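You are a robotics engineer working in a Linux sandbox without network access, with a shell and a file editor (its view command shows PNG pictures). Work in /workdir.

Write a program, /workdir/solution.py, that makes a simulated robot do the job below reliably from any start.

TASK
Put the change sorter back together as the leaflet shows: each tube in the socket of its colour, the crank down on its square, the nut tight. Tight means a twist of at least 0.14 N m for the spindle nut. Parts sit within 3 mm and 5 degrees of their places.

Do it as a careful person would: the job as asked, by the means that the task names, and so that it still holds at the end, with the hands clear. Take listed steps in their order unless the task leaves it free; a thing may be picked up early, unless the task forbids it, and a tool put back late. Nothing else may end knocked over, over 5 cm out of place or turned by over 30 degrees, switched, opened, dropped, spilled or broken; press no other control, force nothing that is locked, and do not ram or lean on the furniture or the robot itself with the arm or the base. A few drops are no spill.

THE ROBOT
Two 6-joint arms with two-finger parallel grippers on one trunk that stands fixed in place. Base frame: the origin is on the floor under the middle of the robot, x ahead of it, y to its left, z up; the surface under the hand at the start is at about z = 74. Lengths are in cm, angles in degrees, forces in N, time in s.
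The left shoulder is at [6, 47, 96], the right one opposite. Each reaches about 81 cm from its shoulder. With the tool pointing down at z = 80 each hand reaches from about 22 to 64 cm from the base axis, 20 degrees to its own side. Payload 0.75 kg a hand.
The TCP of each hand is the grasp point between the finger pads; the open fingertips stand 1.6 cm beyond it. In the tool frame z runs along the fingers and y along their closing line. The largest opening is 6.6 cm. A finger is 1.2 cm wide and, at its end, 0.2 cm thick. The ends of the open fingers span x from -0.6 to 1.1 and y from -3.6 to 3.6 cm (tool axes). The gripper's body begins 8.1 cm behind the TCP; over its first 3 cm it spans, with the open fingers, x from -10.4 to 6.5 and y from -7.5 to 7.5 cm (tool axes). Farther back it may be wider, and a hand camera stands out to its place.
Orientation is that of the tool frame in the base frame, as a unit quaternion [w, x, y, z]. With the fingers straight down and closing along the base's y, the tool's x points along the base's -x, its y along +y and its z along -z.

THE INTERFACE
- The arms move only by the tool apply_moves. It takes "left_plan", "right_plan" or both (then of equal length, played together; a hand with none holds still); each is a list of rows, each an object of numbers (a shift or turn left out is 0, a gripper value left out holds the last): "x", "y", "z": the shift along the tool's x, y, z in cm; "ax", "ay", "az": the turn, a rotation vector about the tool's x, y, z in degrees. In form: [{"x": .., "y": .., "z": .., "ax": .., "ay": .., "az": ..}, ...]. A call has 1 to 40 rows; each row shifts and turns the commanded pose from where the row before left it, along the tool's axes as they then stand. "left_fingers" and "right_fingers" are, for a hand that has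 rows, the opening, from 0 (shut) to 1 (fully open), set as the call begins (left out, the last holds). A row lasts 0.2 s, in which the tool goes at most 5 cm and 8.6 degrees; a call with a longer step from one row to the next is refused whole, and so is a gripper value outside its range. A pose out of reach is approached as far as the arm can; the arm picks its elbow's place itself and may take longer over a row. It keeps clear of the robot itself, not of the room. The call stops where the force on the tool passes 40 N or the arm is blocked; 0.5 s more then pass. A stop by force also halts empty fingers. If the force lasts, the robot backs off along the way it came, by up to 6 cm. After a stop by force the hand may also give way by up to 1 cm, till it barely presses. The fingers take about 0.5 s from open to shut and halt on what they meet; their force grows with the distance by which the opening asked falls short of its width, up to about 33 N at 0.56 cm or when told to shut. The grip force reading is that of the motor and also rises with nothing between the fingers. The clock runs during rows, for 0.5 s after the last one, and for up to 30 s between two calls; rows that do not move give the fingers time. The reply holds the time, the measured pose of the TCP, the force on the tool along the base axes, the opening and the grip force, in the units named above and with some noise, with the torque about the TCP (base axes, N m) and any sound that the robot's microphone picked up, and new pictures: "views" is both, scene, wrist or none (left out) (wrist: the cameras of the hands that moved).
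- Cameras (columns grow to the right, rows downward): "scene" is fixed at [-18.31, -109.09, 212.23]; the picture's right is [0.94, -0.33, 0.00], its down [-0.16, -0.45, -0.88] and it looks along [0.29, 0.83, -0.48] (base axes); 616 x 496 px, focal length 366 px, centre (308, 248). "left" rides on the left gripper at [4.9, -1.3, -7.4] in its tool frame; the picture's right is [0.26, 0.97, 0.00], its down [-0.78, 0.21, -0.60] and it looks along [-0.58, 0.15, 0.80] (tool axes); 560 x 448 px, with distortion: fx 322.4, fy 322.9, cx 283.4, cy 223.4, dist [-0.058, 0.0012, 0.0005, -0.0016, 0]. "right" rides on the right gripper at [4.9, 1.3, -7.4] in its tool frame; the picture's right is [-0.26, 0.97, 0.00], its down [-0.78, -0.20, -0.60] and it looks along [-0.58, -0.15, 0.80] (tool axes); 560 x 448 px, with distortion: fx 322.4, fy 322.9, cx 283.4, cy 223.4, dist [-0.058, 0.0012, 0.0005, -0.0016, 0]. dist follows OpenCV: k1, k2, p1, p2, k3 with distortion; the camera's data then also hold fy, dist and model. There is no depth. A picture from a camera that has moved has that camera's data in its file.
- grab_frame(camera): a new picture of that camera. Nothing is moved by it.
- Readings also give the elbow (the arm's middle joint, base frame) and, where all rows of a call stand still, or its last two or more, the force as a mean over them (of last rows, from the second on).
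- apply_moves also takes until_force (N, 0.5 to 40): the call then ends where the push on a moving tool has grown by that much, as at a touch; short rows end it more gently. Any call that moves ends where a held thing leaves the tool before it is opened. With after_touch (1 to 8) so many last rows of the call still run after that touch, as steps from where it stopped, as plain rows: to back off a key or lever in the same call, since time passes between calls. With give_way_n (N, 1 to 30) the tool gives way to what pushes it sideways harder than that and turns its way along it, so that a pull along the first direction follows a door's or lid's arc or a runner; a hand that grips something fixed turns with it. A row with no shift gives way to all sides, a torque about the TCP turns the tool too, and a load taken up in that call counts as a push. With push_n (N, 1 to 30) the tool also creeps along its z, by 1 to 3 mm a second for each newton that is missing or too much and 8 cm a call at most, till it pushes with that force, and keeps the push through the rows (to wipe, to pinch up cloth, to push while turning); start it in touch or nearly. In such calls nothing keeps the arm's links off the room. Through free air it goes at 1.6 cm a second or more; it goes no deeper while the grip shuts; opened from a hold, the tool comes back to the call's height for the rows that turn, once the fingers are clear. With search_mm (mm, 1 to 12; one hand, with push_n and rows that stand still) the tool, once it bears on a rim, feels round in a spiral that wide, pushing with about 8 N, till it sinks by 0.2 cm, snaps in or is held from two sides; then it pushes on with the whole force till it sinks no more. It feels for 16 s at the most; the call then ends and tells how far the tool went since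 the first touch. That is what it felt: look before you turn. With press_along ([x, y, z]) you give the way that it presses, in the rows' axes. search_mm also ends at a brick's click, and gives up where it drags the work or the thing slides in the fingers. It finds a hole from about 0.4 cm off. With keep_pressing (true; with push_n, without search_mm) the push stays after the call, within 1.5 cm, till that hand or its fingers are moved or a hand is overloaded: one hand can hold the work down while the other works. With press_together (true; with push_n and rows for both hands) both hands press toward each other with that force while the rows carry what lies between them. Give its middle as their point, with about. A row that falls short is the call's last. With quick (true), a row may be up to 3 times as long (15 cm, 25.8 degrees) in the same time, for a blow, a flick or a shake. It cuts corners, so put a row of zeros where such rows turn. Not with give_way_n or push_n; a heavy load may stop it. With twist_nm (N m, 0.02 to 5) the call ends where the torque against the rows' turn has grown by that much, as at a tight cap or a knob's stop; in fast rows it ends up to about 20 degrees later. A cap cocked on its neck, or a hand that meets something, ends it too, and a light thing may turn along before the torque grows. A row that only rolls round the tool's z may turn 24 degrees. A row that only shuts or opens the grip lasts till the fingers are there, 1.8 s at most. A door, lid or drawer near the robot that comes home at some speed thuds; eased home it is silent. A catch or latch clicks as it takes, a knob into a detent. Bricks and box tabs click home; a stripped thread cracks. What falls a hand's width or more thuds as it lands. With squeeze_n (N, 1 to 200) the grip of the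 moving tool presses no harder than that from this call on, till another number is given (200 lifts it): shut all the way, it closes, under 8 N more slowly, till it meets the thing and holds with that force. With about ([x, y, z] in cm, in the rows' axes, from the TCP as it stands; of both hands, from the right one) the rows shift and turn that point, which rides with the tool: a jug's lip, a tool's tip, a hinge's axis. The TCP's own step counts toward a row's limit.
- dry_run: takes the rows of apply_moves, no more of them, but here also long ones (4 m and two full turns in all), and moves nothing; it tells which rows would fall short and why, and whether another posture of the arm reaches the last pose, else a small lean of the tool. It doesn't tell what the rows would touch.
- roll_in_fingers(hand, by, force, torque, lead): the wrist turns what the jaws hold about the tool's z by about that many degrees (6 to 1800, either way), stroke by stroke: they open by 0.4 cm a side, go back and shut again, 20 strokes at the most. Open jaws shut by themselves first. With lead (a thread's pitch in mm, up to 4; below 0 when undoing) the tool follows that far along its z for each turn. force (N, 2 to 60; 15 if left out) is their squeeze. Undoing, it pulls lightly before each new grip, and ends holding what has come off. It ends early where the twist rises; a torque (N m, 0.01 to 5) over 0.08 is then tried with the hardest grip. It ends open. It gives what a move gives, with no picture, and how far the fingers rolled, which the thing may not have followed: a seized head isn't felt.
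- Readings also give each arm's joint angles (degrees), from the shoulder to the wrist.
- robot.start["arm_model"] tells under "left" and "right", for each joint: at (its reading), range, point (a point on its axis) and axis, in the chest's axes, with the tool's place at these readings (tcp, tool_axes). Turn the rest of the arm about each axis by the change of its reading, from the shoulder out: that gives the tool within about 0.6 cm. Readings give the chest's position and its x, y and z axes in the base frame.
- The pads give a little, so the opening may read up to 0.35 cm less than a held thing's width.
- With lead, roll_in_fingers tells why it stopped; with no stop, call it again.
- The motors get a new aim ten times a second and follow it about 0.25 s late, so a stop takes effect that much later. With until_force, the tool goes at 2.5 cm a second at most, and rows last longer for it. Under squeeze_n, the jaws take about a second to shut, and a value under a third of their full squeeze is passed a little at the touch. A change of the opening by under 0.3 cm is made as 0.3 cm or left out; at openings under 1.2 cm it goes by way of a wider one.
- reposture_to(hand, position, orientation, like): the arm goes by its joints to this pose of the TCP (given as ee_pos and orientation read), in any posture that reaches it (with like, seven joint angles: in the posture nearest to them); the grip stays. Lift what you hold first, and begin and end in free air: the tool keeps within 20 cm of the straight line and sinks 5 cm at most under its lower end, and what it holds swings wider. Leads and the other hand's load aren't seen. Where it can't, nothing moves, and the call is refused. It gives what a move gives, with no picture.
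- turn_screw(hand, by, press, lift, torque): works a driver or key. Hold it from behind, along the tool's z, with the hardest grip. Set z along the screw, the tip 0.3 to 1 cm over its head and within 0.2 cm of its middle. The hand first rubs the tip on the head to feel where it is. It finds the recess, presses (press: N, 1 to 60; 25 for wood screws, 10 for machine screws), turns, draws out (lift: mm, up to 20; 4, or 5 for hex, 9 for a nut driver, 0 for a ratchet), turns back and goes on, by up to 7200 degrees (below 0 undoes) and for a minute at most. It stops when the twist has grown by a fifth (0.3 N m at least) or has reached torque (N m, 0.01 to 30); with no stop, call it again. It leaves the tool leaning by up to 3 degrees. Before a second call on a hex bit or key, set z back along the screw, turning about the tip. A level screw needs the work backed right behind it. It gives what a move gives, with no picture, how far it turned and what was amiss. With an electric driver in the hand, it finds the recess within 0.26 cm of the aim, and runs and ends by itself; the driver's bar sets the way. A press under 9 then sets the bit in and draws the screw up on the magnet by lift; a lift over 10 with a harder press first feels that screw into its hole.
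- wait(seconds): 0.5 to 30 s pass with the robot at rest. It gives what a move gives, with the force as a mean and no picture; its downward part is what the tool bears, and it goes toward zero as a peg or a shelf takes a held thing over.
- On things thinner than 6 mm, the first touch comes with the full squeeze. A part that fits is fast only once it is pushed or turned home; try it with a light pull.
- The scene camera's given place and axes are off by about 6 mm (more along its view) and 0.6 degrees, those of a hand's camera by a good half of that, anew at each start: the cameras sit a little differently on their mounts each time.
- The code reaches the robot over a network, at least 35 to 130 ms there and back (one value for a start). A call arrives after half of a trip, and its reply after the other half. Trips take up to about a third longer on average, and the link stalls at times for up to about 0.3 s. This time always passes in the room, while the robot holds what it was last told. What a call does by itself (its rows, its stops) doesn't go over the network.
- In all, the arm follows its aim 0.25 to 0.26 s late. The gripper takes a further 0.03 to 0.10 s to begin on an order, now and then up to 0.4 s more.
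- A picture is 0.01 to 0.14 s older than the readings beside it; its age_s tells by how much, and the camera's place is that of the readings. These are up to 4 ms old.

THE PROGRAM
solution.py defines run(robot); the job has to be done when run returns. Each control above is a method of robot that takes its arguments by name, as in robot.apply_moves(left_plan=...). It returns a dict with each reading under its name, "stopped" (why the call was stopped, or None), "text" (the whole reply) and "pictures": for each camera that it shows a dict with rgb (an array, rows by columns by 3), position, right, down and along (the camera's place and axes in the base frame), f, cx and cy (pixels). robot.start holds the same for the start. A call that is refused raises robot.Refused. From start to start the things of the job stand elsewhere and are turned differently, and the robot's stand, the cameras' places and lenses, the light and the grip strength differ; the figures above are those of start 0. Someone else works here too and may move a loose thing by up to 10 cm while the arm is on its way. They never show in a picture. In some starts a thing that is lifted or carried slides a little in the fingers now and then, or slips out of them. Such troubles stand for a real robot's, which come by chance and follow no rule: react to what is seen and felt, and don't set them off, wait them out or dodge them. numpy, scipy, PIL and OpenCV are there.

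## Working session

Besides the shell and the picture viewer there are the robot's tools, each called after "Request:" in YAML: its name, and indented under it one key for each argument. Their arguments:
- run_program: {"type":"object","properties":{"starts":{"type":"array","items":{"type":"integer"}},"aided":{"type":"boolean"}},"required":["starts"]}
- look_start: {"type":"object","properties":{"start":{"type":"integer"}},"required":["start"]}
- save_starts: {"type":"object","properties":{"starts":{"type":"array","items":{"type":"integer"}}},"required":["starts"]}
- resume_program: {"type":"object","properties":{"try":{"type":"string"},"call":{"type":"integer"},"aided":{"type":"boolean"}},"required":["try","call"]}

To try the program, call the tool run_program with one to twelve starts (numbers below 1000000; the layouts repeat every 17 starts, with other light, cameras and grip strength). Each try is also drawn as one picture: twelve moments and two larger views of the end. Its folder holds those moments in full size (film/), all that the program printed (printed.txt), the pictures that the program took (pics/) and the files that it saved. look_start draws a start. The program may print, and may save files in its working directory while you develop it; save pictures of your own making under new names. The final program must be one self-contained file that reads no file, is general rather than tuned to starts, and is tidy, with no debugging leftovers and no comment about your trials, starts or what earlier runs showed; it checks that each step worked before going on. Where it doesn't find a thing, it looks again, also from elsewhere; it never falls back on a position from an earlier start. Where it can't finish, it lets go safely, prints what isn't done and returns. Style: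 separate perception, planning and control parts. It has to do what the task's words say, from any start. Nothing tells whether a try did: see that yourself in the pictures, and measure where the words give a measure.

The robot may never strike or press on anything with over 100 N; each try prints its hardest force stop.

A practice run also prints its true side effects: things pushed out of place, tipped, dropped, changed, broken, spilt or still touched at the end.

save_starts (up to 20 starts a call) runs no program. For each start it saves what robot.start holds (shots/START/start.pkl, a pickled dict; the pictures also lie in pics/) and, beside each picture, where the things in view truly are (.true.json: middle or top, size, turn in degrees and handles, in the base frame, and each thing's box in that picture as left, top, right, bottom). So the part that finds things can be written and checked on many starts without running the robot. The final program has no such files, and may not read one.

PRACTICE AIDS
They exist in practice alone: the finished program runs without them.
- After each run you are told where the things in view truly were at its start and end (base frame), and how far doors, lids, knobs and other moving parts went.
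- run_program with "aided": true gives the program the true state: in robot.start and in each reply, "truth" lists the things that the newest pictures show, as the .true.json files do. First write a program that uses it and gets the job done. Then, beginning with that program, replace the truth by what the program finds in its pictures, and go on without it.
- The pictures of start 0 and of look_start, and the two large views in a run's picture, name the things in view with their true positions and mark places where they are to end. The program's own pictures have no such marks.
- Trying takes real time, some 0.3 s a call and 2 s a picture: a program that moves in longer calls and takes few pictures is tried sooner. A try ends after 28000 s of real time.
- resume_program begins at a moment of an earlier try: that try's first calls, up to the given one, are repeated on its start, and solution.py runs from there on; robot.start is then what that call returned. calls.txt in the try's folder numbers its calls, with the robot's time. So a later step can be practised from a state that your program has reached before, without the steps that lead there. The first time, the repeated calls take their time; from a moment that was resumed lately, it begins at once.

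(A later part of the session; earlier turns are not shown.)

```bash
cd /workdir; ls; wc -l src/*; cat dev/mk.sh; cat dev/final.py; cat /tmp/p.py
```

```text
dev
pics
runs
shots
solution.py
src
src_old1
src_old2
src_old3
src_old4
src_old5
start0
v
   223 src/a_geometry.py
   195 src/b_parts.py
   167 src/c_robot.py
   244 src/d_perception.py
   504 src/d_world.py
   320 src/e_planning.py
   119 src/f_control.py
   188 src/g_workbench.py
   196 src/h_delivery.py
   149 src/i_tightening.py
   233 src/j_assembly.py
  2538 total
#!/bin/sh
cd /workdir; cat src/*.py dev/rec.py $1 > solution.py; python3 -c "import ast;ast.parse(open('solution.py').read())"
"""builds the final solution.py: src without the dev notes"""
import glob,re,ast,sys
s=''.join(open(f).read() for f in sorted(glob.glob('/workdir/src/*.py')))
s=re.sub(r'(?m)^\s*(note|checkpoint)\(.*\)\n','',s) if False else ''.join(l for l in s.splitlines(True) if not re.match(r'\s*(note\(|checkpoint\(|self\.log\b)',l))
s=re.sub(r"except Trouble as trouble:\n(?!\s*print)","except Trouble:\n",s)
ast.parse(s);open(sys.argv[1] if sys.argv[1:] else '/workdir/solution.py','w').write(s)
import sys;sys.path.insert(0,'/workdir/dev')
from t_plan import *
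s,mv,n=14,10,'shield'
b,W,job=setup(s,mv)
for k in SEATS:
    if k==n: break
    W[k]=W[SEATS[k].host]@SEATS[k].pose
ob=b.obstacles([n]);seat=SEATS[n];part=PARTS[n];giver,taker=LK
def desc(g): return 'x%.1f lean%.0f flip%d'%(g.pose[0,3],np.degrees(np.arctan2(-g.pose[0,2],-g.pose[2,2])),g.pose[1,1]>0)
picks=plan_picks(giver,part,W[n],ob,job.SHIELD_TIPS);print(len(picks),[(desc(p.grasp),round(p.cost)) for p in picks[:12]])
ends=seat_costs(taker,part.grasps,W['base'],seat,ob)[0].min(1)+[g.cost for g in part.grasps];print(np.isfinite(ends).sum(),[(desc(part.grasps[i]),round(ends[i])) for i in np.argsort(ends)[:12]])
gives,takes=[p.grasp for p in picks[:60]],[part.grasps[i] for i in np.argsort(ends)[:60]]
G=hand_gaps(gives,takes);print(G.max(),(G>3).sum())
meetings=np.concatenate([equivalents(shift(x,y,74+17),ROUND) for x,y in product((24,30),(-8,0,8))])
A,Bc=station_costs(giver,gives,meetings,0),station_costs(taker,takes,meetings,LIFT)
T=A[:,None]+Bc+np.sort(ends)[:60,None]+np.where(G>3,0,np.inf)[...,None];print(np.isfinite(T).sum())
for i,j,k in list(zip(*np.unravel_index(np.argsort(T,None)[:300],T.shape)))[::30]:
    held=giver.solve(meetings[k]@gives[i].pose);beside=Obstacles(74,ob.bodies,giver.balls(held,hand_balls(0,coarse=True)));coming=taker.solve(meetings[k]@takes[j].pose@shift(z=-APPROACH))
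    print(desc(gives[i]),'|',desc(takes[j]),T[i,j,k],G[i,j],beside.arm_clearance(taker,coming,hand_balls(3.2)),ob.clearance(transform(meetings[k],part.shape.samples),0))
```

```bash
cd /workdir; cat src/e_planning.py
```

```text
# =============================================================================
# Planning
# =============================================================================

APPROACH = 7.0      # how far behind a grasp the hand stops to look
LIFT = 4.0          # how far a part is lifted from where it stood
HOVER = 1.2         # how far above its first touch a part is held to be looked at
OPEN_ROOM = 2.2     # how far from everything a hand stays while it travels
STROKE_WORTH = 800  # the cost of a stroke, times its span

# The spans of distance, and of angle from the vertical, from which to look.
ViewStyle = namedtuple('ViewStyle', 'distances slants may_stay')
SURVEY_VIEW = ViewStyle((38, 46), (0, 30), False)
CLOSE_VIEW = ViewStyle((22, 36), (5, 35), False)
SEARCH_VIEW = ViewStyle((28, 40), (20, 45), False)
SIDE_VIEW = ViewStyle((20, 42), (35, 75), True)

# offset: how the part's frame is turned, by its symmetry or by tipping it, for the grasp;
# passing: a pose in the air, and the transfer by which the other hand takes the part on from there.
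Transfer = namedtuple('Transfer', 'cost hand grasp offset seat passing', defaults=[None] * 5)
NO_TRANSFER = Transfer(np.inf)


class Obstacles:
    """The table, and the bodies and balls that a hand has to keep clear of.

    table is the level of its top, and front the least x to which it is known to reach.
    """

    def __init__(self, table, bodies, balls=None, front=-np.inf):
        self.table, self.bodies, self.balls, self.front = table, bodies, balls, front

    def clearance(self, centres, radii):
        """Least gap, up to 3 cm, that each set of balls leaves to the obstacles."""
        points = centres.reshape(-1, 3)
        radii = np.broadcast_to(radii, centres.shape[:-1]).ravel()
        gaps = np.minimum(points[:, 2] - self.table + 0.4 - radii, 3.0)
        for shape, pose in self.bodies:
            local = transform(inverse(pose), points)
            near = np.flatnonzero(((local > shape.low - 3 - radii[:, None])
                                   & (local < shape.high + 3 + radii[:, None])).all(1))
            gaps[near] = np.minimum(gaps[near], shape.distance(local[near]) - radii[near])
        if self.balls is not None:
            for centre, radius in zip(*self.balls):
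                gaps = np.minimum(gaps, np.linalg.norm(points - centre, axis=1) - radii - radius - 3.0)
        return gaps.reshape(centres.shape[:-1]).min(-1)

    def hides(self, points, eye):
        """Which of the points something hides from the eye."""
        rays = unit(eye - points)
        hidden = np.zeros(len(points), bool)
        for shape, pose in self.bodies:
            local = transform(inverse(pose), np.vstack([points + 0.5 * rays, eye]))
            hidden |= shape.hides(local[:-1], local[-1])
        if self.balls is not None:
            offsets = self.balls[0][:, None] - points
            along = np.clip((offsets * rays).sum(2), 0, np.linalg.norm(eye - points, axis=1))
            misses = np.linalg.norm(offsets - along[..., None] * rays, axis=2)
            hidden |= (misses < self.balls[1][:, None] + 0.4).any(0)
        return hidden

    def arm_clearance(self, linkage, joints, carried):
        return self.clearance(*linkage.balls(joints, carried))


def equivalents(pose, period):
    """The pose turned about its z by each multiple of the period."""
    return pose @ turn('z', np.arange(0, 360, period))


def station_costs(linkage, grasps, poses, rise, obstacles=None, letting_go=False, leeway=0.0):
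    """Cost of each grasp (rows) on a part at each pose (columns), with the way to and from it.

    It is high near the ends of the arm's reach and near obstacles, and infinite beyond the leeway.
    """
    tools = poses[None] @ np.array([grasp.pose for grasp in grasps])[:, None]
    joints = linkage.solve(np.array([tools, tools @ shift(z=-2.5), tools @ shift(z=-APPROACH), shift(z=rise) @ tools]))
    margin = np.minimum(joint_margin(joints) + 10 * leeway, 2 * (spare_reach(joints) + leeway))
    costs = np.where(margin > 0.3, 12 / (np.maximum(margin, 0) + 1) + (joints[..., 3] / 90) ** 2, np.inf).max(0)
    if obstacles is not None:
        openings = np.array([release_opening(grasp.width) if letting_go else grasp.opening for grasp in grasps])
        for opening in np.unique(openings):
            chosen = np.isfinite(costs) & (openings == opening)[:, None]
            room = obstacles.arm_clearance(linkage, joints[:, chosen], hand_balls(opening)).min(0)
            costs[chosen] += np.where(room + leeway > 0.02, 4 * np.maximum(1 - room / 0.8, 0) ** 2, np.inf)
    return costs


def release_opening(width):
    return max(width + 0.6, 1.3)


def rise_over(seat):
    """How far above its place a part is held to be looked at."""
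    return max([ledge.height for ledge in seat.ledges], default=0) + HOVER


def seat_costs(linkage, grasps, host, seat, obstacles=None, leeway=0.0):
    """Cost of each grasp (rows) at each of a seat's equal places (columns).

    Also the span of the clockwise stroke that is best made from there, which is none without a thread.
    """
    lowest = seat.slide - seat.thread
    targets = equivalents(host @ seat.pose @ shift(z=lowest), seat.turns) @ seat.stance
    costs = station_costs(linkage, grasps, targets, rise_over(seat) - lowest, obstacles, True, leeway)
    if not seat.thread:
        return costs + seat.awkwardness, np.zeros_like(costs)
    spans = np.arange(0, 181, seat.turns)
    worst = np.maximum.accumulate([np.roll(costs, span // seat.turns, 1) for span in spans])[spans >= 40]
    totals = STROKE_WORTH / spans[spans >= 40, None, None] + 2 * worst
    return totals.min(0), spans[spans >= 40][totals.argmin(0)]


def looking_ahead(linkages, host, seat, next_part, next_seat):
    """The seat, with the cost of each of its equal places for the part that goes onto this one."""
    costs = np.array([min(seat_costs(linkage, next_part.grasps, place, next_seat)[0].min() for linkage in linkages)
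                      for place in equivalents(host @ seat.pose, seat.turns)]).clip(0, 20)
    return seat._replace(awkwardness=costs - costs.min())


def cheapest(transfers):
    return min([NO_TRANSFER, *transfers], key=lambda transfer: transfer.cost)


def plan_picks(linkage, part, pose, obstacles, tips=(0,)):
    """The ways, best first, in which a hand can pick a part up, tipping it by one of the tips."""
    offsets = np.concatenate(equivalents(about((0, 0, STRIP_LEVEL), turn('x', tips))[:, None], part.symmetry))
    costs = station_costs(linkage, part.grasps, pose @ offsets, LIFT, obstacles) + lean_of(offsets) / 2
    picks = [Transfer(row.min() / 2 + grasp.cost, linkage.hand, grasp, offsets[row.argmin()])
             for grasp, row in zip(part.grasps, costs) if np.isfinite(row.min())]
    return sorted(picks, key=lambda pick: pick.cost)


def plan_transfer(linkages, part, pose, host, seat, obstacles, tips=(0,)):
    """The best hand and grasp to take a part from its pose to a seat."""
    transfers = []
    for linkage in linkages:
        picks = plan_picks(linkage, part, pose, obstacles, tips)
        if picks:
            costs = seat_costs(linkage, [pick.grasp for pick in picks], host, seat, obstacles)[0].min(1)
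            transfers += [pick._replace(cost=pick.cost + cost, seat=seat) for pick, cost in zip(picks, costs)]
    return cheapest(transfers)


def hand_gaps(first, second):
    """The gap that two hands leave between them, for each first (rows) and each second grasp (columns)."""
    balls = hand_balls(3.0, coarse=True)
    these, those = (transform(np.array([grasp.pose for grasp in grasps]), balls[:, :3]) for grasps in (first, second))
    return np.array([(np.linalg.norm(those[:, :, None] - centres, axis=3) - balls[:, 3:] - balls[:, 3]).min((1, 2))
                     for centres in these])


def plan_passing(linkages, part, pose, host, seat, obstacles, tips=(0,)):
    """A transfer in which one hand picks a part up and passes it to the other."""
    meetings = np.concatenate([equivalents(shift(x, y, obstacles.table + 17), ROUND)
                               for x, y in product((24, 30), (-8, 0, 8))])
    transfers = []
    for giver, taker in permutations(linkages):
        picks = plan_picks(giver, part, pose, obstacles, tips)[:60]
        ends = seat_costs(taker, part.grasps, host, seat, obstacles)[0].min(1) + [grasp.cost for grasp in part.grasps]
        if not picks:
            continue
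        gives, takes = [pick.grasp for pick in picks], [part.grasps[i] for i in np.argsort(ends)[:60]]
        totals = ((station_costs(giver, gives, meetings, 0) + [[pick.cost] for pick in picks])[:, None]
                  + station_costs(taker, takes, meetings, LIFT) + np.sort(ends)[:60, None]
                  + np.where(hand_gaps(gives, takes) > 3.0, 0, np.inf)[..., None])
        for i, j, k in zip(*np.unravel_index(np.argsort(totals, None)[:300], totals.shape)):
            held = giver.solve(meetings[k] @ gives[i].pose)
            beside = Obstacles(obstacles.table, obstacles.bodies, giver.balls(held, hand_balls(0, coarse=True)))
            coming = taker.solve(meetings[k] @ takes[j].pose @ shift(z=-APPROACH))
            if (beside.arm_clearance(taker, coming, hand_balls(takes[j].opening)) > OPEN_ROOM + 0.4
                    and obstacles.clearance(transform(meetings[k], part.shape.samples), 0) > OPEN_ROOM + 0.6):
                second = Transfer(0, taker.hand, takes[j], np.eye(4), seat)
                transfers.append(picks[i]._replace(cost=totals[i, j, k], seat=seat, passing=(meetings[k], second)))
                break
    return cheapest(transfers)


def free_spots(part, obstacles, random):
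    """Poses on the table, in its frame and in no order, where a part can stand with room all round."""
    spots = np.array([(x, y, 0) for x in np.arange(max(obstacles.front + 3, 27), 58, 2) for y in range(-42, 43, 2)])
    extent = np.linalg.norm(part.shape.samples[:, :2], axis=1).max()
    room = Obstacles(0, obstacles.bodies).clearance((spots + [0, 0, obstacles.table + 1])[:, None], extent)
    return shift(*random.permutation(spots[room > np.interp(extent, [3, 7], [2.9, 1.2])]).T)


def plan_relay(linkages, part, pose, host, seat, obstacles, random):
    """A transfer to a spot on the table from which a second one reaches the seat."""
    table, spots = shift(z=obstacles.table), free_spots(part, obstacles, random)
    between_arms = sorted(spots[35:], key=lambda spot: spot[0, 3] + 1.2 * abs(spot[1, 3]))[:70:2]
    spots = equivalents(np.reshape([*spots[:35], *between_arms], (-1, 1, 4, 4)), ROUND)
    legs = np.full((2, spots.shape[0] * spots.shape[1]), np.inf)
    for linkage in linkages:
        ends = (station_costs(linkage, part.grasps, equivalents(pose, part.symmetry), LIFT, obstacles),
                seat_costs(linkage, part.grasps, host, seat, obstacles)[0])
        for leg, end in zip(legs, ends):
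            costs = end.min(1) + [grasp.cost for grasp in part.grasps]
            chosen = [i for i in np.argsort(costs)[:40] if np.isfinite(costs[i])]
            if chosen:
                middle = station_costs(linkage, [part.grasps[i] for i in chosen], table @ np.concatenate(spots), LIFT)
                np.minimum(leg, (middle + costs[chosen, None]).min(0), out=leg)
    totals = legs.reshape(2, len(spots), -1, part.symmetry // ROUND).min(2).sum(0)
    best = NO_TRANSFER
    for i in np.argsort(totals.min(1))[:12]:
        spot = spots[i, totals[i].argmin()]
        first = plan_transfer(linkages, part, pose, table, Seat('table', spot, part.symmetry), obstacles)
        cost = max(first.cost, plan_transfer(linkages, part, table @ spot, host, seat, obstacles).cost)
        if cost < best.cost:
            best = first._replace(cost=cost)
    return best


def table_seats(part, tilts, obstacles, random, count):
    """Seats at so many free spots of the table, turned every way, for a part at each of the tilts."""
    spots = np.concatenate(equivalents(free_spots(part, obstacles, random)[:count, None], 30))
    return [Seat('table', spot, 360, stance=stance) for stance, spot in product(part.shape.resting(tilts), spots)]


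def plan_set_down(linkage, grasp, seats, obstacles):
    """The best of these seats on the table for a part that is held by this grasp."""
    if not seats:
        return NO_TRANSFER
    places = shift(z=obstacles.table) @ np.array([seat.pose @ seat.stance for seat in seats])
    costs = station_costs(linkage, [grasp], places, LIFT, obstacles, True)[0] + lean_of(places) / 15
    return Transfer(costs.min(), linkage.hand, grasp, seat=seats[costs.argmin()])


def plan_righting(linkages, part, pose, obstacles, random):
    """A transfer that sets a fallen part on its foot or, failing that, lays it so that the next one can."""
    def laying(pose, seats):
        transfers = []
        for linkage in linkages:
            for pick in plan_picks(linkage, part, pose, obstacles)[:24]:
                end = plan_set_down(linkage, pick.grasp, seats, obstacles)
                transfers.append(pick._replace(cost=pick.cost + end.cost, seat=end.seat))
        return cheapest(transfers)

    footings = table_seats(part, part.righting.tilts, obstacles, random, 8)
    best = laying(pose, footings)
    sides = table_seats(part, part.righting.sides, obstacles, random, 20) if best.cost > 15 else []
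    for _ in range(8 if sides else 0):
        turning = laying(pose, [sides[i] for i in random.permutation(len(sides))[:12]])
        if turning.hand:
            then = laying(shift(z=obstacles.table) @ turning.seat.pose @ turning.seat.stance, footings)
            best = cheapest([best, turning._replace(cost=turning.cost + then.cost)])
    return best


def plan_route(linkage, start, goal, carried, obstacles):
    """Way points in joint angles that lead clear of the obstacles to the goal, or None."""
    def room(first, second):
        return obstacles.arm_clearance(linkage, linkage.line(first, second, 1.5, 5.0), carried).min()

    def gateways(joints):
        """Postures in the open that are easily reached from this one."""
        tool, here = linkage.tool(joints), obstacles.arm_clearance(linkage, joints, carried)
        inward = unit(SHOULDER[linkage.hand][:2] - tool[:2, 3])
        options = linkage.solve(np.array([shift(*(back * inward), up) @ tool @ shift(z=-draw)
                                          for up, back, draw in product((0, 3, 7, 12, 18, 26), (0, 7, 16), (0, 6))]))
        options[0] = joints
        options = options[joint_margin(options) > min(joint_margin(joints) - 0.1, 1)]
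        options = options[obstacles.arm_clearance(linkage, options, carried) > OPEN_ROOM + 0.2]
        return [option for option in options if room(joints, option) > min(here - 0.35, 1.5)]

    def effort(route):
        """How far the joints go, and how far the tool gets above the table and towards its edge."""
        stops = np.array([start, *route, goal])
        x, _, z = linkage.tool(np.linspace(stops[:-1], stops[1:], 4))[..., :3, 3].T
        return (np.linalg.norm(np.diff(stops, axis=0)[:, :5], axis=1).sum()
                + 2 * z.mean() + 15 * np.maximum(obstacles.front + 7 - x, 0).mean())

    routes = sorted(map(list, product(gateways(start), gateways(goal))), key=effort)
    routes = routes[:20] + routes[20::5] + [[out, resting_joints(linkage), into] for out, into in routes[::11]]
    for route in routes:
        if all(room(first, second) > OPEN_ROOM for first, second in zip(route, route[1:])):
            return route + [goal]
    return None


def resting_joints(linkage):
    return linkage.solve(shift(24, 48 * SIDE[linkage.hand], 108) @ DOWN)


def plan_view(linkage, joints, lens, points, weights, style, obstacles, random, across=None):
    """Joint angles, best first, at which the hand's camera sees the most of the points.

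    With across, the place of another camera, views that cross its line of sight are preferred.
    """
    count, middle = 5000, np.average(points, 0, weights)
    aims = points[random.choice(len(points), count, p=weights / weights.sum())]
    aims += random.uniform(0, 1, (count, 1)) * (middle - aims)
    cameras = (shift(*aims.T) @ turn('z', random.uniform(0, 360, count))
               @ turn('y', 180 - random.uniform(*style.slants, count))
               @ turn('z', random.uniform(0, 360, count))
               @ shift(z=-random.uniform(*style.distances, count))
               @ turn('x', random.uniform(-18, 4, count)))
    mount = CAMERA_MOUNT[linkage.hand]
    angles = linkage.solve(cameras @ inverse(mount))
    usable = (joint_margin(angles) > 8) & (cameras[:, 0, 3] > 22) & (np.abs(cameras[:, 1, 3]) < 58)
    usable[usable] = obstacles.arm_clearance(linkage, angles[usable], hand_balls(FULL_OPENING)) > 2.9
    angles = angles[usable]
    if style.may_stay and obstacles.arm_clearance(linkage, joints, hand_balls(FULL_OPENING)) > 2.0:
        angles = np.vstack([angles, joints])
    cameras = linkage.tool(angles) @ mount

    sights = cameras[:, None, :3, 3] - points
    ranges = np.linalg.norm(sights, axis=2)
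    slants = np.degrees(np.arccos(sights[..., 2] / ranges))
    fingers = lens.cover([(inverse(mount), FULL_OPENING)], 12)
    worth = (weights * lens.sees(transform(inverse(cameras), points), fingers, 15)
             * np.minimum(style.distances[0] / ranges, 1) * (slants < style.slants[1] + 18))
    travel = np.abs(angles - joints).max(1, initial=0)
    ease = np.where(travel > 0, 1 - travel / 500, 1.2)
    if across is not None:
        crossing = np.cross(unit(cameras[:, :3, 3] - middle), unit(across - middle))
        ease *= 0.3 + np.linalg.norm(crossing, axis=1)
    scores = {i: ease[i] * (worth[i] * ~obstacles.hides(points, cameras[i, :3, 3])).sum()
              for i in np.argsort(-worth.sum(1) * ease)[:60]}
    return [angles[i] for i in sorted(scores, key=scores.get, reverse=True)[:6]]
```

```bash
cd /workdir; cat src/b_parts.py
```

```text
# =============================================================================
# Models of the parts
# =============================================================================
# Each part's frame has its origin on the underside and z up. On the base, x runs
# along the row of sockets and -y is the front.

ANY, GLASS, TEAL, GREEN, RED, BLUE, ORANGE, YELLOW, CREAM, BLACK, BRASS, WOOD, STEEL = range(13)

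FEET, PLATE_TOP, POST_TOP, TOWER_TOP, LUG_TOP = 0.22, 1.97, 9.74, 11.75, 12.44
SOCKET_Y, SOCKET_TOP, SLOT_Y = -5.31, 3.0, -7.905
SPINDLE, SPINDLE_TOP = (0, 1.73), 19.0
PIN_X, PIN_TOP = 8.41, 11.0
TUBE_HEIGHT, TUBE_RINGS = 7.48, (2.4, 4.4, 6.4)
STAND_FLOOR, STRIP_LEVEL = 0.4, 7.0
BOWL_FLOOR, HUB_TOP, SQUARE_TOP = 0.43, 4.57, 5.37
# Colour, place of the socket along the row, and radius of each tube.
TUBES = {'quarter tube': (ORANGE, 5.60, 1.455), 'dime tube': (GREEN, -5.60, 1.135),
         'nickel tube': (BLUE, 1.71, 1.30), 'penny tube': (RED, -2.00, 1.19)}
ROUND = 15          # the step of the turns that are tried for a round part
FALLEN = 55         # the lean beyond which a part does not settle on its foot

# pose: the tool in the part's frame; width: of the part between the pads;
# opening: of the fingers on the way in; cost: how much it is to be avoided.
Grasp = namedtuple('Grasp', 'pose width opening cost')
# Pairs of points, facing along the normals, at the first of which a channel of the picture reads higher.
Marks = namedtuple('Marks', 'channel higher lower normals')
TINT, SATURATION, BRIGHTNESS = range(3)
# For a part that has fallen over. grasps: more of them; sides: the turns about x at which it can lie;
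# tilts: those from which it settles on its foot.
Righting = namedtuple('Righting', 'grasps sides tilts', defaults=[(), (), (0, 20, -20, 35, -35, 50, -50)])
# symmetry: the turn about z that leaves the part the same; key: a colour to seek it by, and
# where on the part, give or take, its middle lies; patch: how much of it shows, in square cm;
# swivel: how far it may turn about z as the fingers shut on it; marks: what tells its ends apart.
Part = namedtuple('Part', 'shape symmetry key patch grasps swivel marks righting',
                  defaults=[(), 0, (), Righting()])


def pinches(point, heading, width, opening, depth, cost=0.0, steepest=50):
    """Grasps that close across the heading and lean along it, with the point on the pads."""
    grasps = []
    for way, lean in product((0, 180), range(-steepest, steepest + 1, 5)):
        if abs(lean) > 20 or lean % 10 == 0:
            pose = (shift(*point) @ turn('z', heading + way) @ turn('y', -lean) @ DOWN
                    @ shift(-0.2 * depth, 0, -depth))
            grasps.append(Grasp(pose, width, opening, cost + (lean / 30) ** 2 + 0.3 * (lean < 0)))
    return grasps


def fan(frame, leans, width, opening, depth):
    """Grasps that close along the y of a frame, at its origin, and lean from its z."""
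    return [Grasp(frame @ turn('y', lean) @ turn('z', way) @ DOWN @ shift(-0.2 * depth, 0, -depth), width, opening, 2)
            for lean, way in product(leans, (0, 180))]


def base_part():
    pieces = [Box((-9.5, 9.5), (-9.0, 9.0), (FEET, PLATE_TOP), TEAL, 0.49),
              Box((-3.38, 3.38), (-2.6, 8.42), (1.37, TOWER_TOP), TEAL, 0.4),
              Ring(SPINDLE, 0, 0.39, (TOWER_TOP - 0.3, 18.87), STEEL, 0.25)]
    for colour, x, radius in TUBES.values():
        pieces.append(Ring((x, SOCKET_Y), radius + 0.07, radius + 0.36, (PLATE_TOP, SOCKET_TOP), colour, 0))
    for side in (-1, 1):
        post = (1.67, POST_TOP)
        pieces += [Box((side * 0.91, side * 1.5), (7.24, 8.32), (TOWER_TOP - 0.3, LUG_TOP), TEAL, 0.08),
                   Box((side * 7.73, side * 8.27), (-7.66, -4.21), post, TEAL),
                   Box((side * 7.73, side * 8.27), (-8.79, -8.15), post, TEAL),
                   Box((side * 8.27, side * 9.11), (-8.79, -4.21), post, TEAL),
                   Ring((side * PIN_X, SOCKET_Y + 0.02), 0, 0.305, (POST_TOP - 0.2, 10.87), STEEL, 0.2)]
    return Part(Shape(0.45, *pieces), 360, (TEAL, (0, 0.5, 4.5), 3.5), 380)


def tube_part(colour, radius):
    shape = Shape(0.25, Ring((0, 0), 0, radius, (0, TUBE_HEIGHT), colour, 0.04),
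                  Hole((0, 0), radius - 0.2, TUBE_HEIGHT))
    grasps = pinches((0, 0, TUBE_HEIGHT - 0.7), 0, 2 * radius, 2 * radius + 2.2, 0.8, steepest=70)
    radial, up = turn('z', np.arange(0, 360, 20))[:, :3, 0], np.array([0, 0, 1])
    marks = [Marks(SATURATION, radius * radial + (TUBE_HEIGHT - level) * up, radius * radial + level * up, radial)
             for level in TUBE_RINGS]
    marks.append(Marks(BRIGHTNESS, (radius - 0.1) * radial + TUBE_HEIGHT * up, 0.3 * radial + TUBE_HEIGHT * up, up))
    spares = [grasp for level in (1.0, 3.0, 5.0, 6.5) for grasp in
              fan(shift(z=level) @ turn('z', 90), range(30, 181, 15), 2 * radius, 2 * radius + 1.8, 0.8)]
    return Part(shape, ROUND, (colour, (0, 0, TUBE_HEIGHT / 2), 0.8), 14, grasps, 0, marks,
                Righting(spares, (90, -90), (0,)))


def stand_part():
    blocks = [Box((x * 4.71, x * 6.27), (y * 0.275, y * 1.03), (0.25, 2.15), WOOD)
              for x, y in product((-1, 1), repeat=2)]
    plate = Box((-7.5, 7.5), (-2.97, 2.97), (0, 0.35), WOOD)
    return Part(Shape(0.3, plate, *blocks), 180, (WOOD, (0, 0, 0.5), 1.5), 70)


def shield_part():
    shape = Shape(0.25, Box((-8.2, 8.2), (-0.19, 0.19), (6.42, 7.61), BLACK),
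                  Box((-8.2, 8.2), (-0.19, 0.19), (0, 6.42), GLASS, 0))
    grasps = [grasp for x in (0, -2, 2, -4, 4, -5.5, 5.5)
              for grasp in pinches((x, 0, STRIP_LEVEL), 0, 0.4, 3.2, 0.5, (x / 4) ** 2, 70)]
    rim = np.array([(x, 0, 0) for x in range(-7, 8)] + [(x, 0, z) for x in (-8.2, 8.2) for z in range(1, 6)])
    outward = np.where(rim[:, 2:] > 0, np.sign(rim) * [0.7, 0, 0], [0, 0, -0.7])
    marks = [Marks(TINT, rim - outward, rim + outward, np.array([0, side, 0])) for side in (-1, 1)]
    spares = [grasp for x in (0, -2.5, 2.5, -5, 5, -7, 7)
              for grasp in pinches((x, 0, STRIP_LEVEL), 0, 0.4, 2.4, 0.9, 2 + (x / 4) ** 2, 50)]
    return Part(shape, 180, (BLACK, (0, 0, STRIP_LEVEL), 1.5), 14, grasps, 0, marks, Righting(spares))


def rail_part():
    holes = [Hole((x, 0.83), radius - 0.205, 0.47) for _, x, radius in TUBES.values()]
    holes += [Hole((side * PIN_X, 0.83), 0.37, 0.47) for side in (-1, 1)]
    shape = Shape(0.3, Box((-9.1, 9.1), (-2.57, 2.57), (0, 0.47), STEEL),
                  Box((-9.1, 9.1), (-2.57, -2.21), (0.45, 1.6), YELLOW),
                  Box((-9.1, 9.1), (2.29, 2.57), (0.37, 1.29), STEEL), *holes)
    grasps = [grasp for x in (0, -2.5, 2.5, -5, 5)
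              for grasp in pinches((x, -2.39, 1.2), 0, 0.36, 2.2, 1.1, (x / 4) ** 2)]
    spares = [grasp for side, height in ((-1, 1.6), (1, 1.29)) for grasp in
              fan(shift(0, 2.4 * side, height / 2) @ turn('x', -90 * side), range(-45, 46, 15), height, height + 2, 0.6)]
    return Part(shape, 360, (YELLOW, (0, -2.39, 1.2), 1.5), 14, grasps, righting=Righting(spares, (90, -90)))


def bowl_part():
    spout = [Box((-1.53, 1.53), (-7.44, -7.16), (0, 1.34), RED),
             Box((-1.43, 1.43), (-7.34, -5.0), (0, 0.3), RED, 0)]
    spout += [Box((side * 1.26, side * 1.53), (-7.44, -5.0), (0, 1.34), RED) for side in (-1, 1)]
    shape = Shape(0.3, Ring((0, 0), 4.915, 5.25, (0, 3.8), CREAM, 0.04),
                  Ring((0, 0), 0.476, 5.0, (0, BOWL_FLOOR), CREAM, 0),
                  Box((-0.79, 0.79), (5.0, 6.6), (0, 0.45), CREAM), *spout)
    grasps = [grasp for angle in range(0, 360, 15)
              for grasp in pinches(turn('z', angle)[:3, :3] @ [5.08, 0, 2.8], angle + 90, 0.34, 2.6, 0.6)]
    lip = np.array([(x, -7.3, 1.34) for x in (-1.4, -0.5, 0.5, 1.4)])
    marks = [Marks(SATURATION, lip, lip * [0, 0.5, 0.3], np.array([0, 0, 1]))]
    spares = fan(shift(0, -6.7, 0.7) @ turn('z', -90), range(90, 181, 10), 3.06, 5.0, 0.6)
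    return Part(shape, 360, (CREAM, (0, 0, 2.2), 1.2), 95, grasps, 3, marks, Righting(spares, (180,)))


def disc_part():
    shape = Shape(0.22, Ring((0, 0), 0, 4.6, (0, 0.41), BLACK),
                  Ring((0, 0), 0, 1.52, (0.2, HUB_TOP), BLACK),
                  Box((-0.9, 0.9), (-0.9, 0.9), (HUB_TOP - 0.2, SQUARE_TOP), STEEL),
                  Hole((0, 0), 0.47, SQUARE_TOP))
    grasps = [grasp for heading in range(0, 90, ROUND)
              for grasp in pinches((0, 0, 3.6), heading, 3.05, 5.2, 0.6, steepest=60)]
    spares = [grasp for heading in range(0, 90, ROUND) for grasp in
              fan(turn('z', heading) @ shift(0, 4.0, 0.2) @ turn('x', -90), range(-40, 41, 20), 0.41, 2.6, 0.5)]
    return Part(shape, 90, (BLACK, (0, 0, 0.8), 1.2), 60, grasps, 3, righting=Righting(spares))


def crank_part():
    frame = [box for side in (-1, 1)
             for box in (Box((side * 0.99, side * 1.6), (-1.6, 1.6), (0, 0.78), STEEL),
                         Box((-0.99, 0.99), (side * 0.99, side * 1.6), (0, 0.78), STEEL))]
    shape = Shape(0.2, Box((1.6, 6.42), (-0.59, 0.59), (0, 0.75), STEEL),
                  Ring((5.64, 0), 0, 0.69, (0.75, 3.12), RED, 0.08),
                  Ring((-3.1, 0), 0, 1.57, (0, 0.79), STEEL), *frame)
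    spares = fan(shift(5.64, 0, 2.1) @ turn('z', 90), range(-130, 131, 10), 1.38, 3.2, 1.0)
    for side in (-1, 1):
        spares += fan(shift(0, 1.1 * side, 0.39) @ turn('x', -90 * side), range(-50, 51, 10), 0.78, 2.8, 0.9)
    return Part(shape, 360, (RED, (5.64, 0, 2.0), 0.4), 3, pinches((0, 0, 0.5), 0, 3.2, 5.0, 1.25),
                righting=Righting(spares, (111, -111)))


def nut_part():
    shape = Shape(0.14, Ring((0, 0), 0.45, 1.4, (0.1, 1.3), BRASS))
    grasps = pinches((0, 0, 1.0), 0, 2.8, 4.6, 1.1, steepest=70)
    spares = fan(shift(z=0.7) @ turn('z', 90), range(50, 131, 10), 2.8, 4.6, 1.1)
    return Part(shape, ROUND, (BRASS, (0, 0, 0.9), 0.4), 7, grasps, righting=Righting(spares, (90, -90)))


# Those that a picture shows most surely come first.
PARTS = {'base': base_part(), 'bowl': bowl_part(), 'disc': disc_part(), 'rail': rail_part(),
         **{name: tube_part(colour, radius) for name, (colour, _, radius) in TUBES.items()},
         'stand': stand_part(), 'shield': shield_part(), 'nut': nut_part(), 'crank': crank_part()}

# Where a part may catch on its way down. height: above its place; corners: where on its underside;
# tilt: how far its near side is dipped to find the way in; swing: how far it is turned to and fro.
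Ledge = namedtuple('Ledge', 'height corners tilt swing', defaults=[[(0, 0)], 0, 0])
# host: what takes the part; pose: its place in the host's frame; turns: the turn about z between
# equal places; slide: the last stretch, which it may go by itself; thread: how far down it is screwed from there;
# stance: how the part is tilted in that place; awkwardness: what each of the equal places costs later on.
Seat = namedtuple('Seat', 'host pose turns ledges slide thread stance awkwardness', defaults=[(), 0, 0, np.eye(4), 0])
DISC_LEVEL = TOWER_TOP + BOWL_FLOOR
THREAD_TOP, THREAD_LENGTH, THREAD_PITCH = 18.57, 0.76, 0.125
SQUARE, SHIELD_ENDS = list(product((-1, 1), repeat=2)), [(-8.2, 0), (8.2, 0)]
STAND_SEAT = Seat('stand', shift(z=STAND_FLOOR), 180, [Ledge(1.75, SHIELD_ENDS, 5)])
# In the leaflet's order.
SEATS = {
    **{name: Seat('base', shift(x, SOCKET_Y, PLATE_TOP), ROUND, [Ledge(SOCKET_TOP - PLATE_TOP, SQUARE, 6)])
       for name, (_, x, _) in TUBES.items()},
    'shield': Seat('base', shift(0, SLOT_Y, PLATE_TOP), 180, [Ledge(POST_TOP - PLATE_TOP, SHIELD_ENDS, 5)], 1.0),
    'rail': Seat('base', shift(0, SOCKET_Y - 0.81, POST_TOP), 360,
                 [Ledge(PIN_TOP - POST_TOP, [(-PIN_X, 0.83), (PIN_X, 0.83)])]),
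    'bowl': Seat('base', shift(*SPINDLE, TOWER_TOP), 360,
                 [Ledge(SPINDLE_TOP - TOWER_TOP), Ledge(LUG_TOP - TOWER_TOP, [(0, 6)], swing=2)]),
    'disc': Seat('base', shift(*SPINDLE, DISC_LEVEL), ROUND, [Ledge(SPINDLE_TOP - DISC_LEVEL)]),
    'crank': Seat('disc', shift(z=HUB_TOP), 90, [Ledge(SQUARE_TOP - HUB_TOP, SQUARE, -5)]),
    'nut': Seat('base', shift(*SPINDLE, THREAD_TOP), 5, [Ledge(SPINDLE_TOP - THREAD_TOP)], thread=THREAD_LENGTH),
}
```

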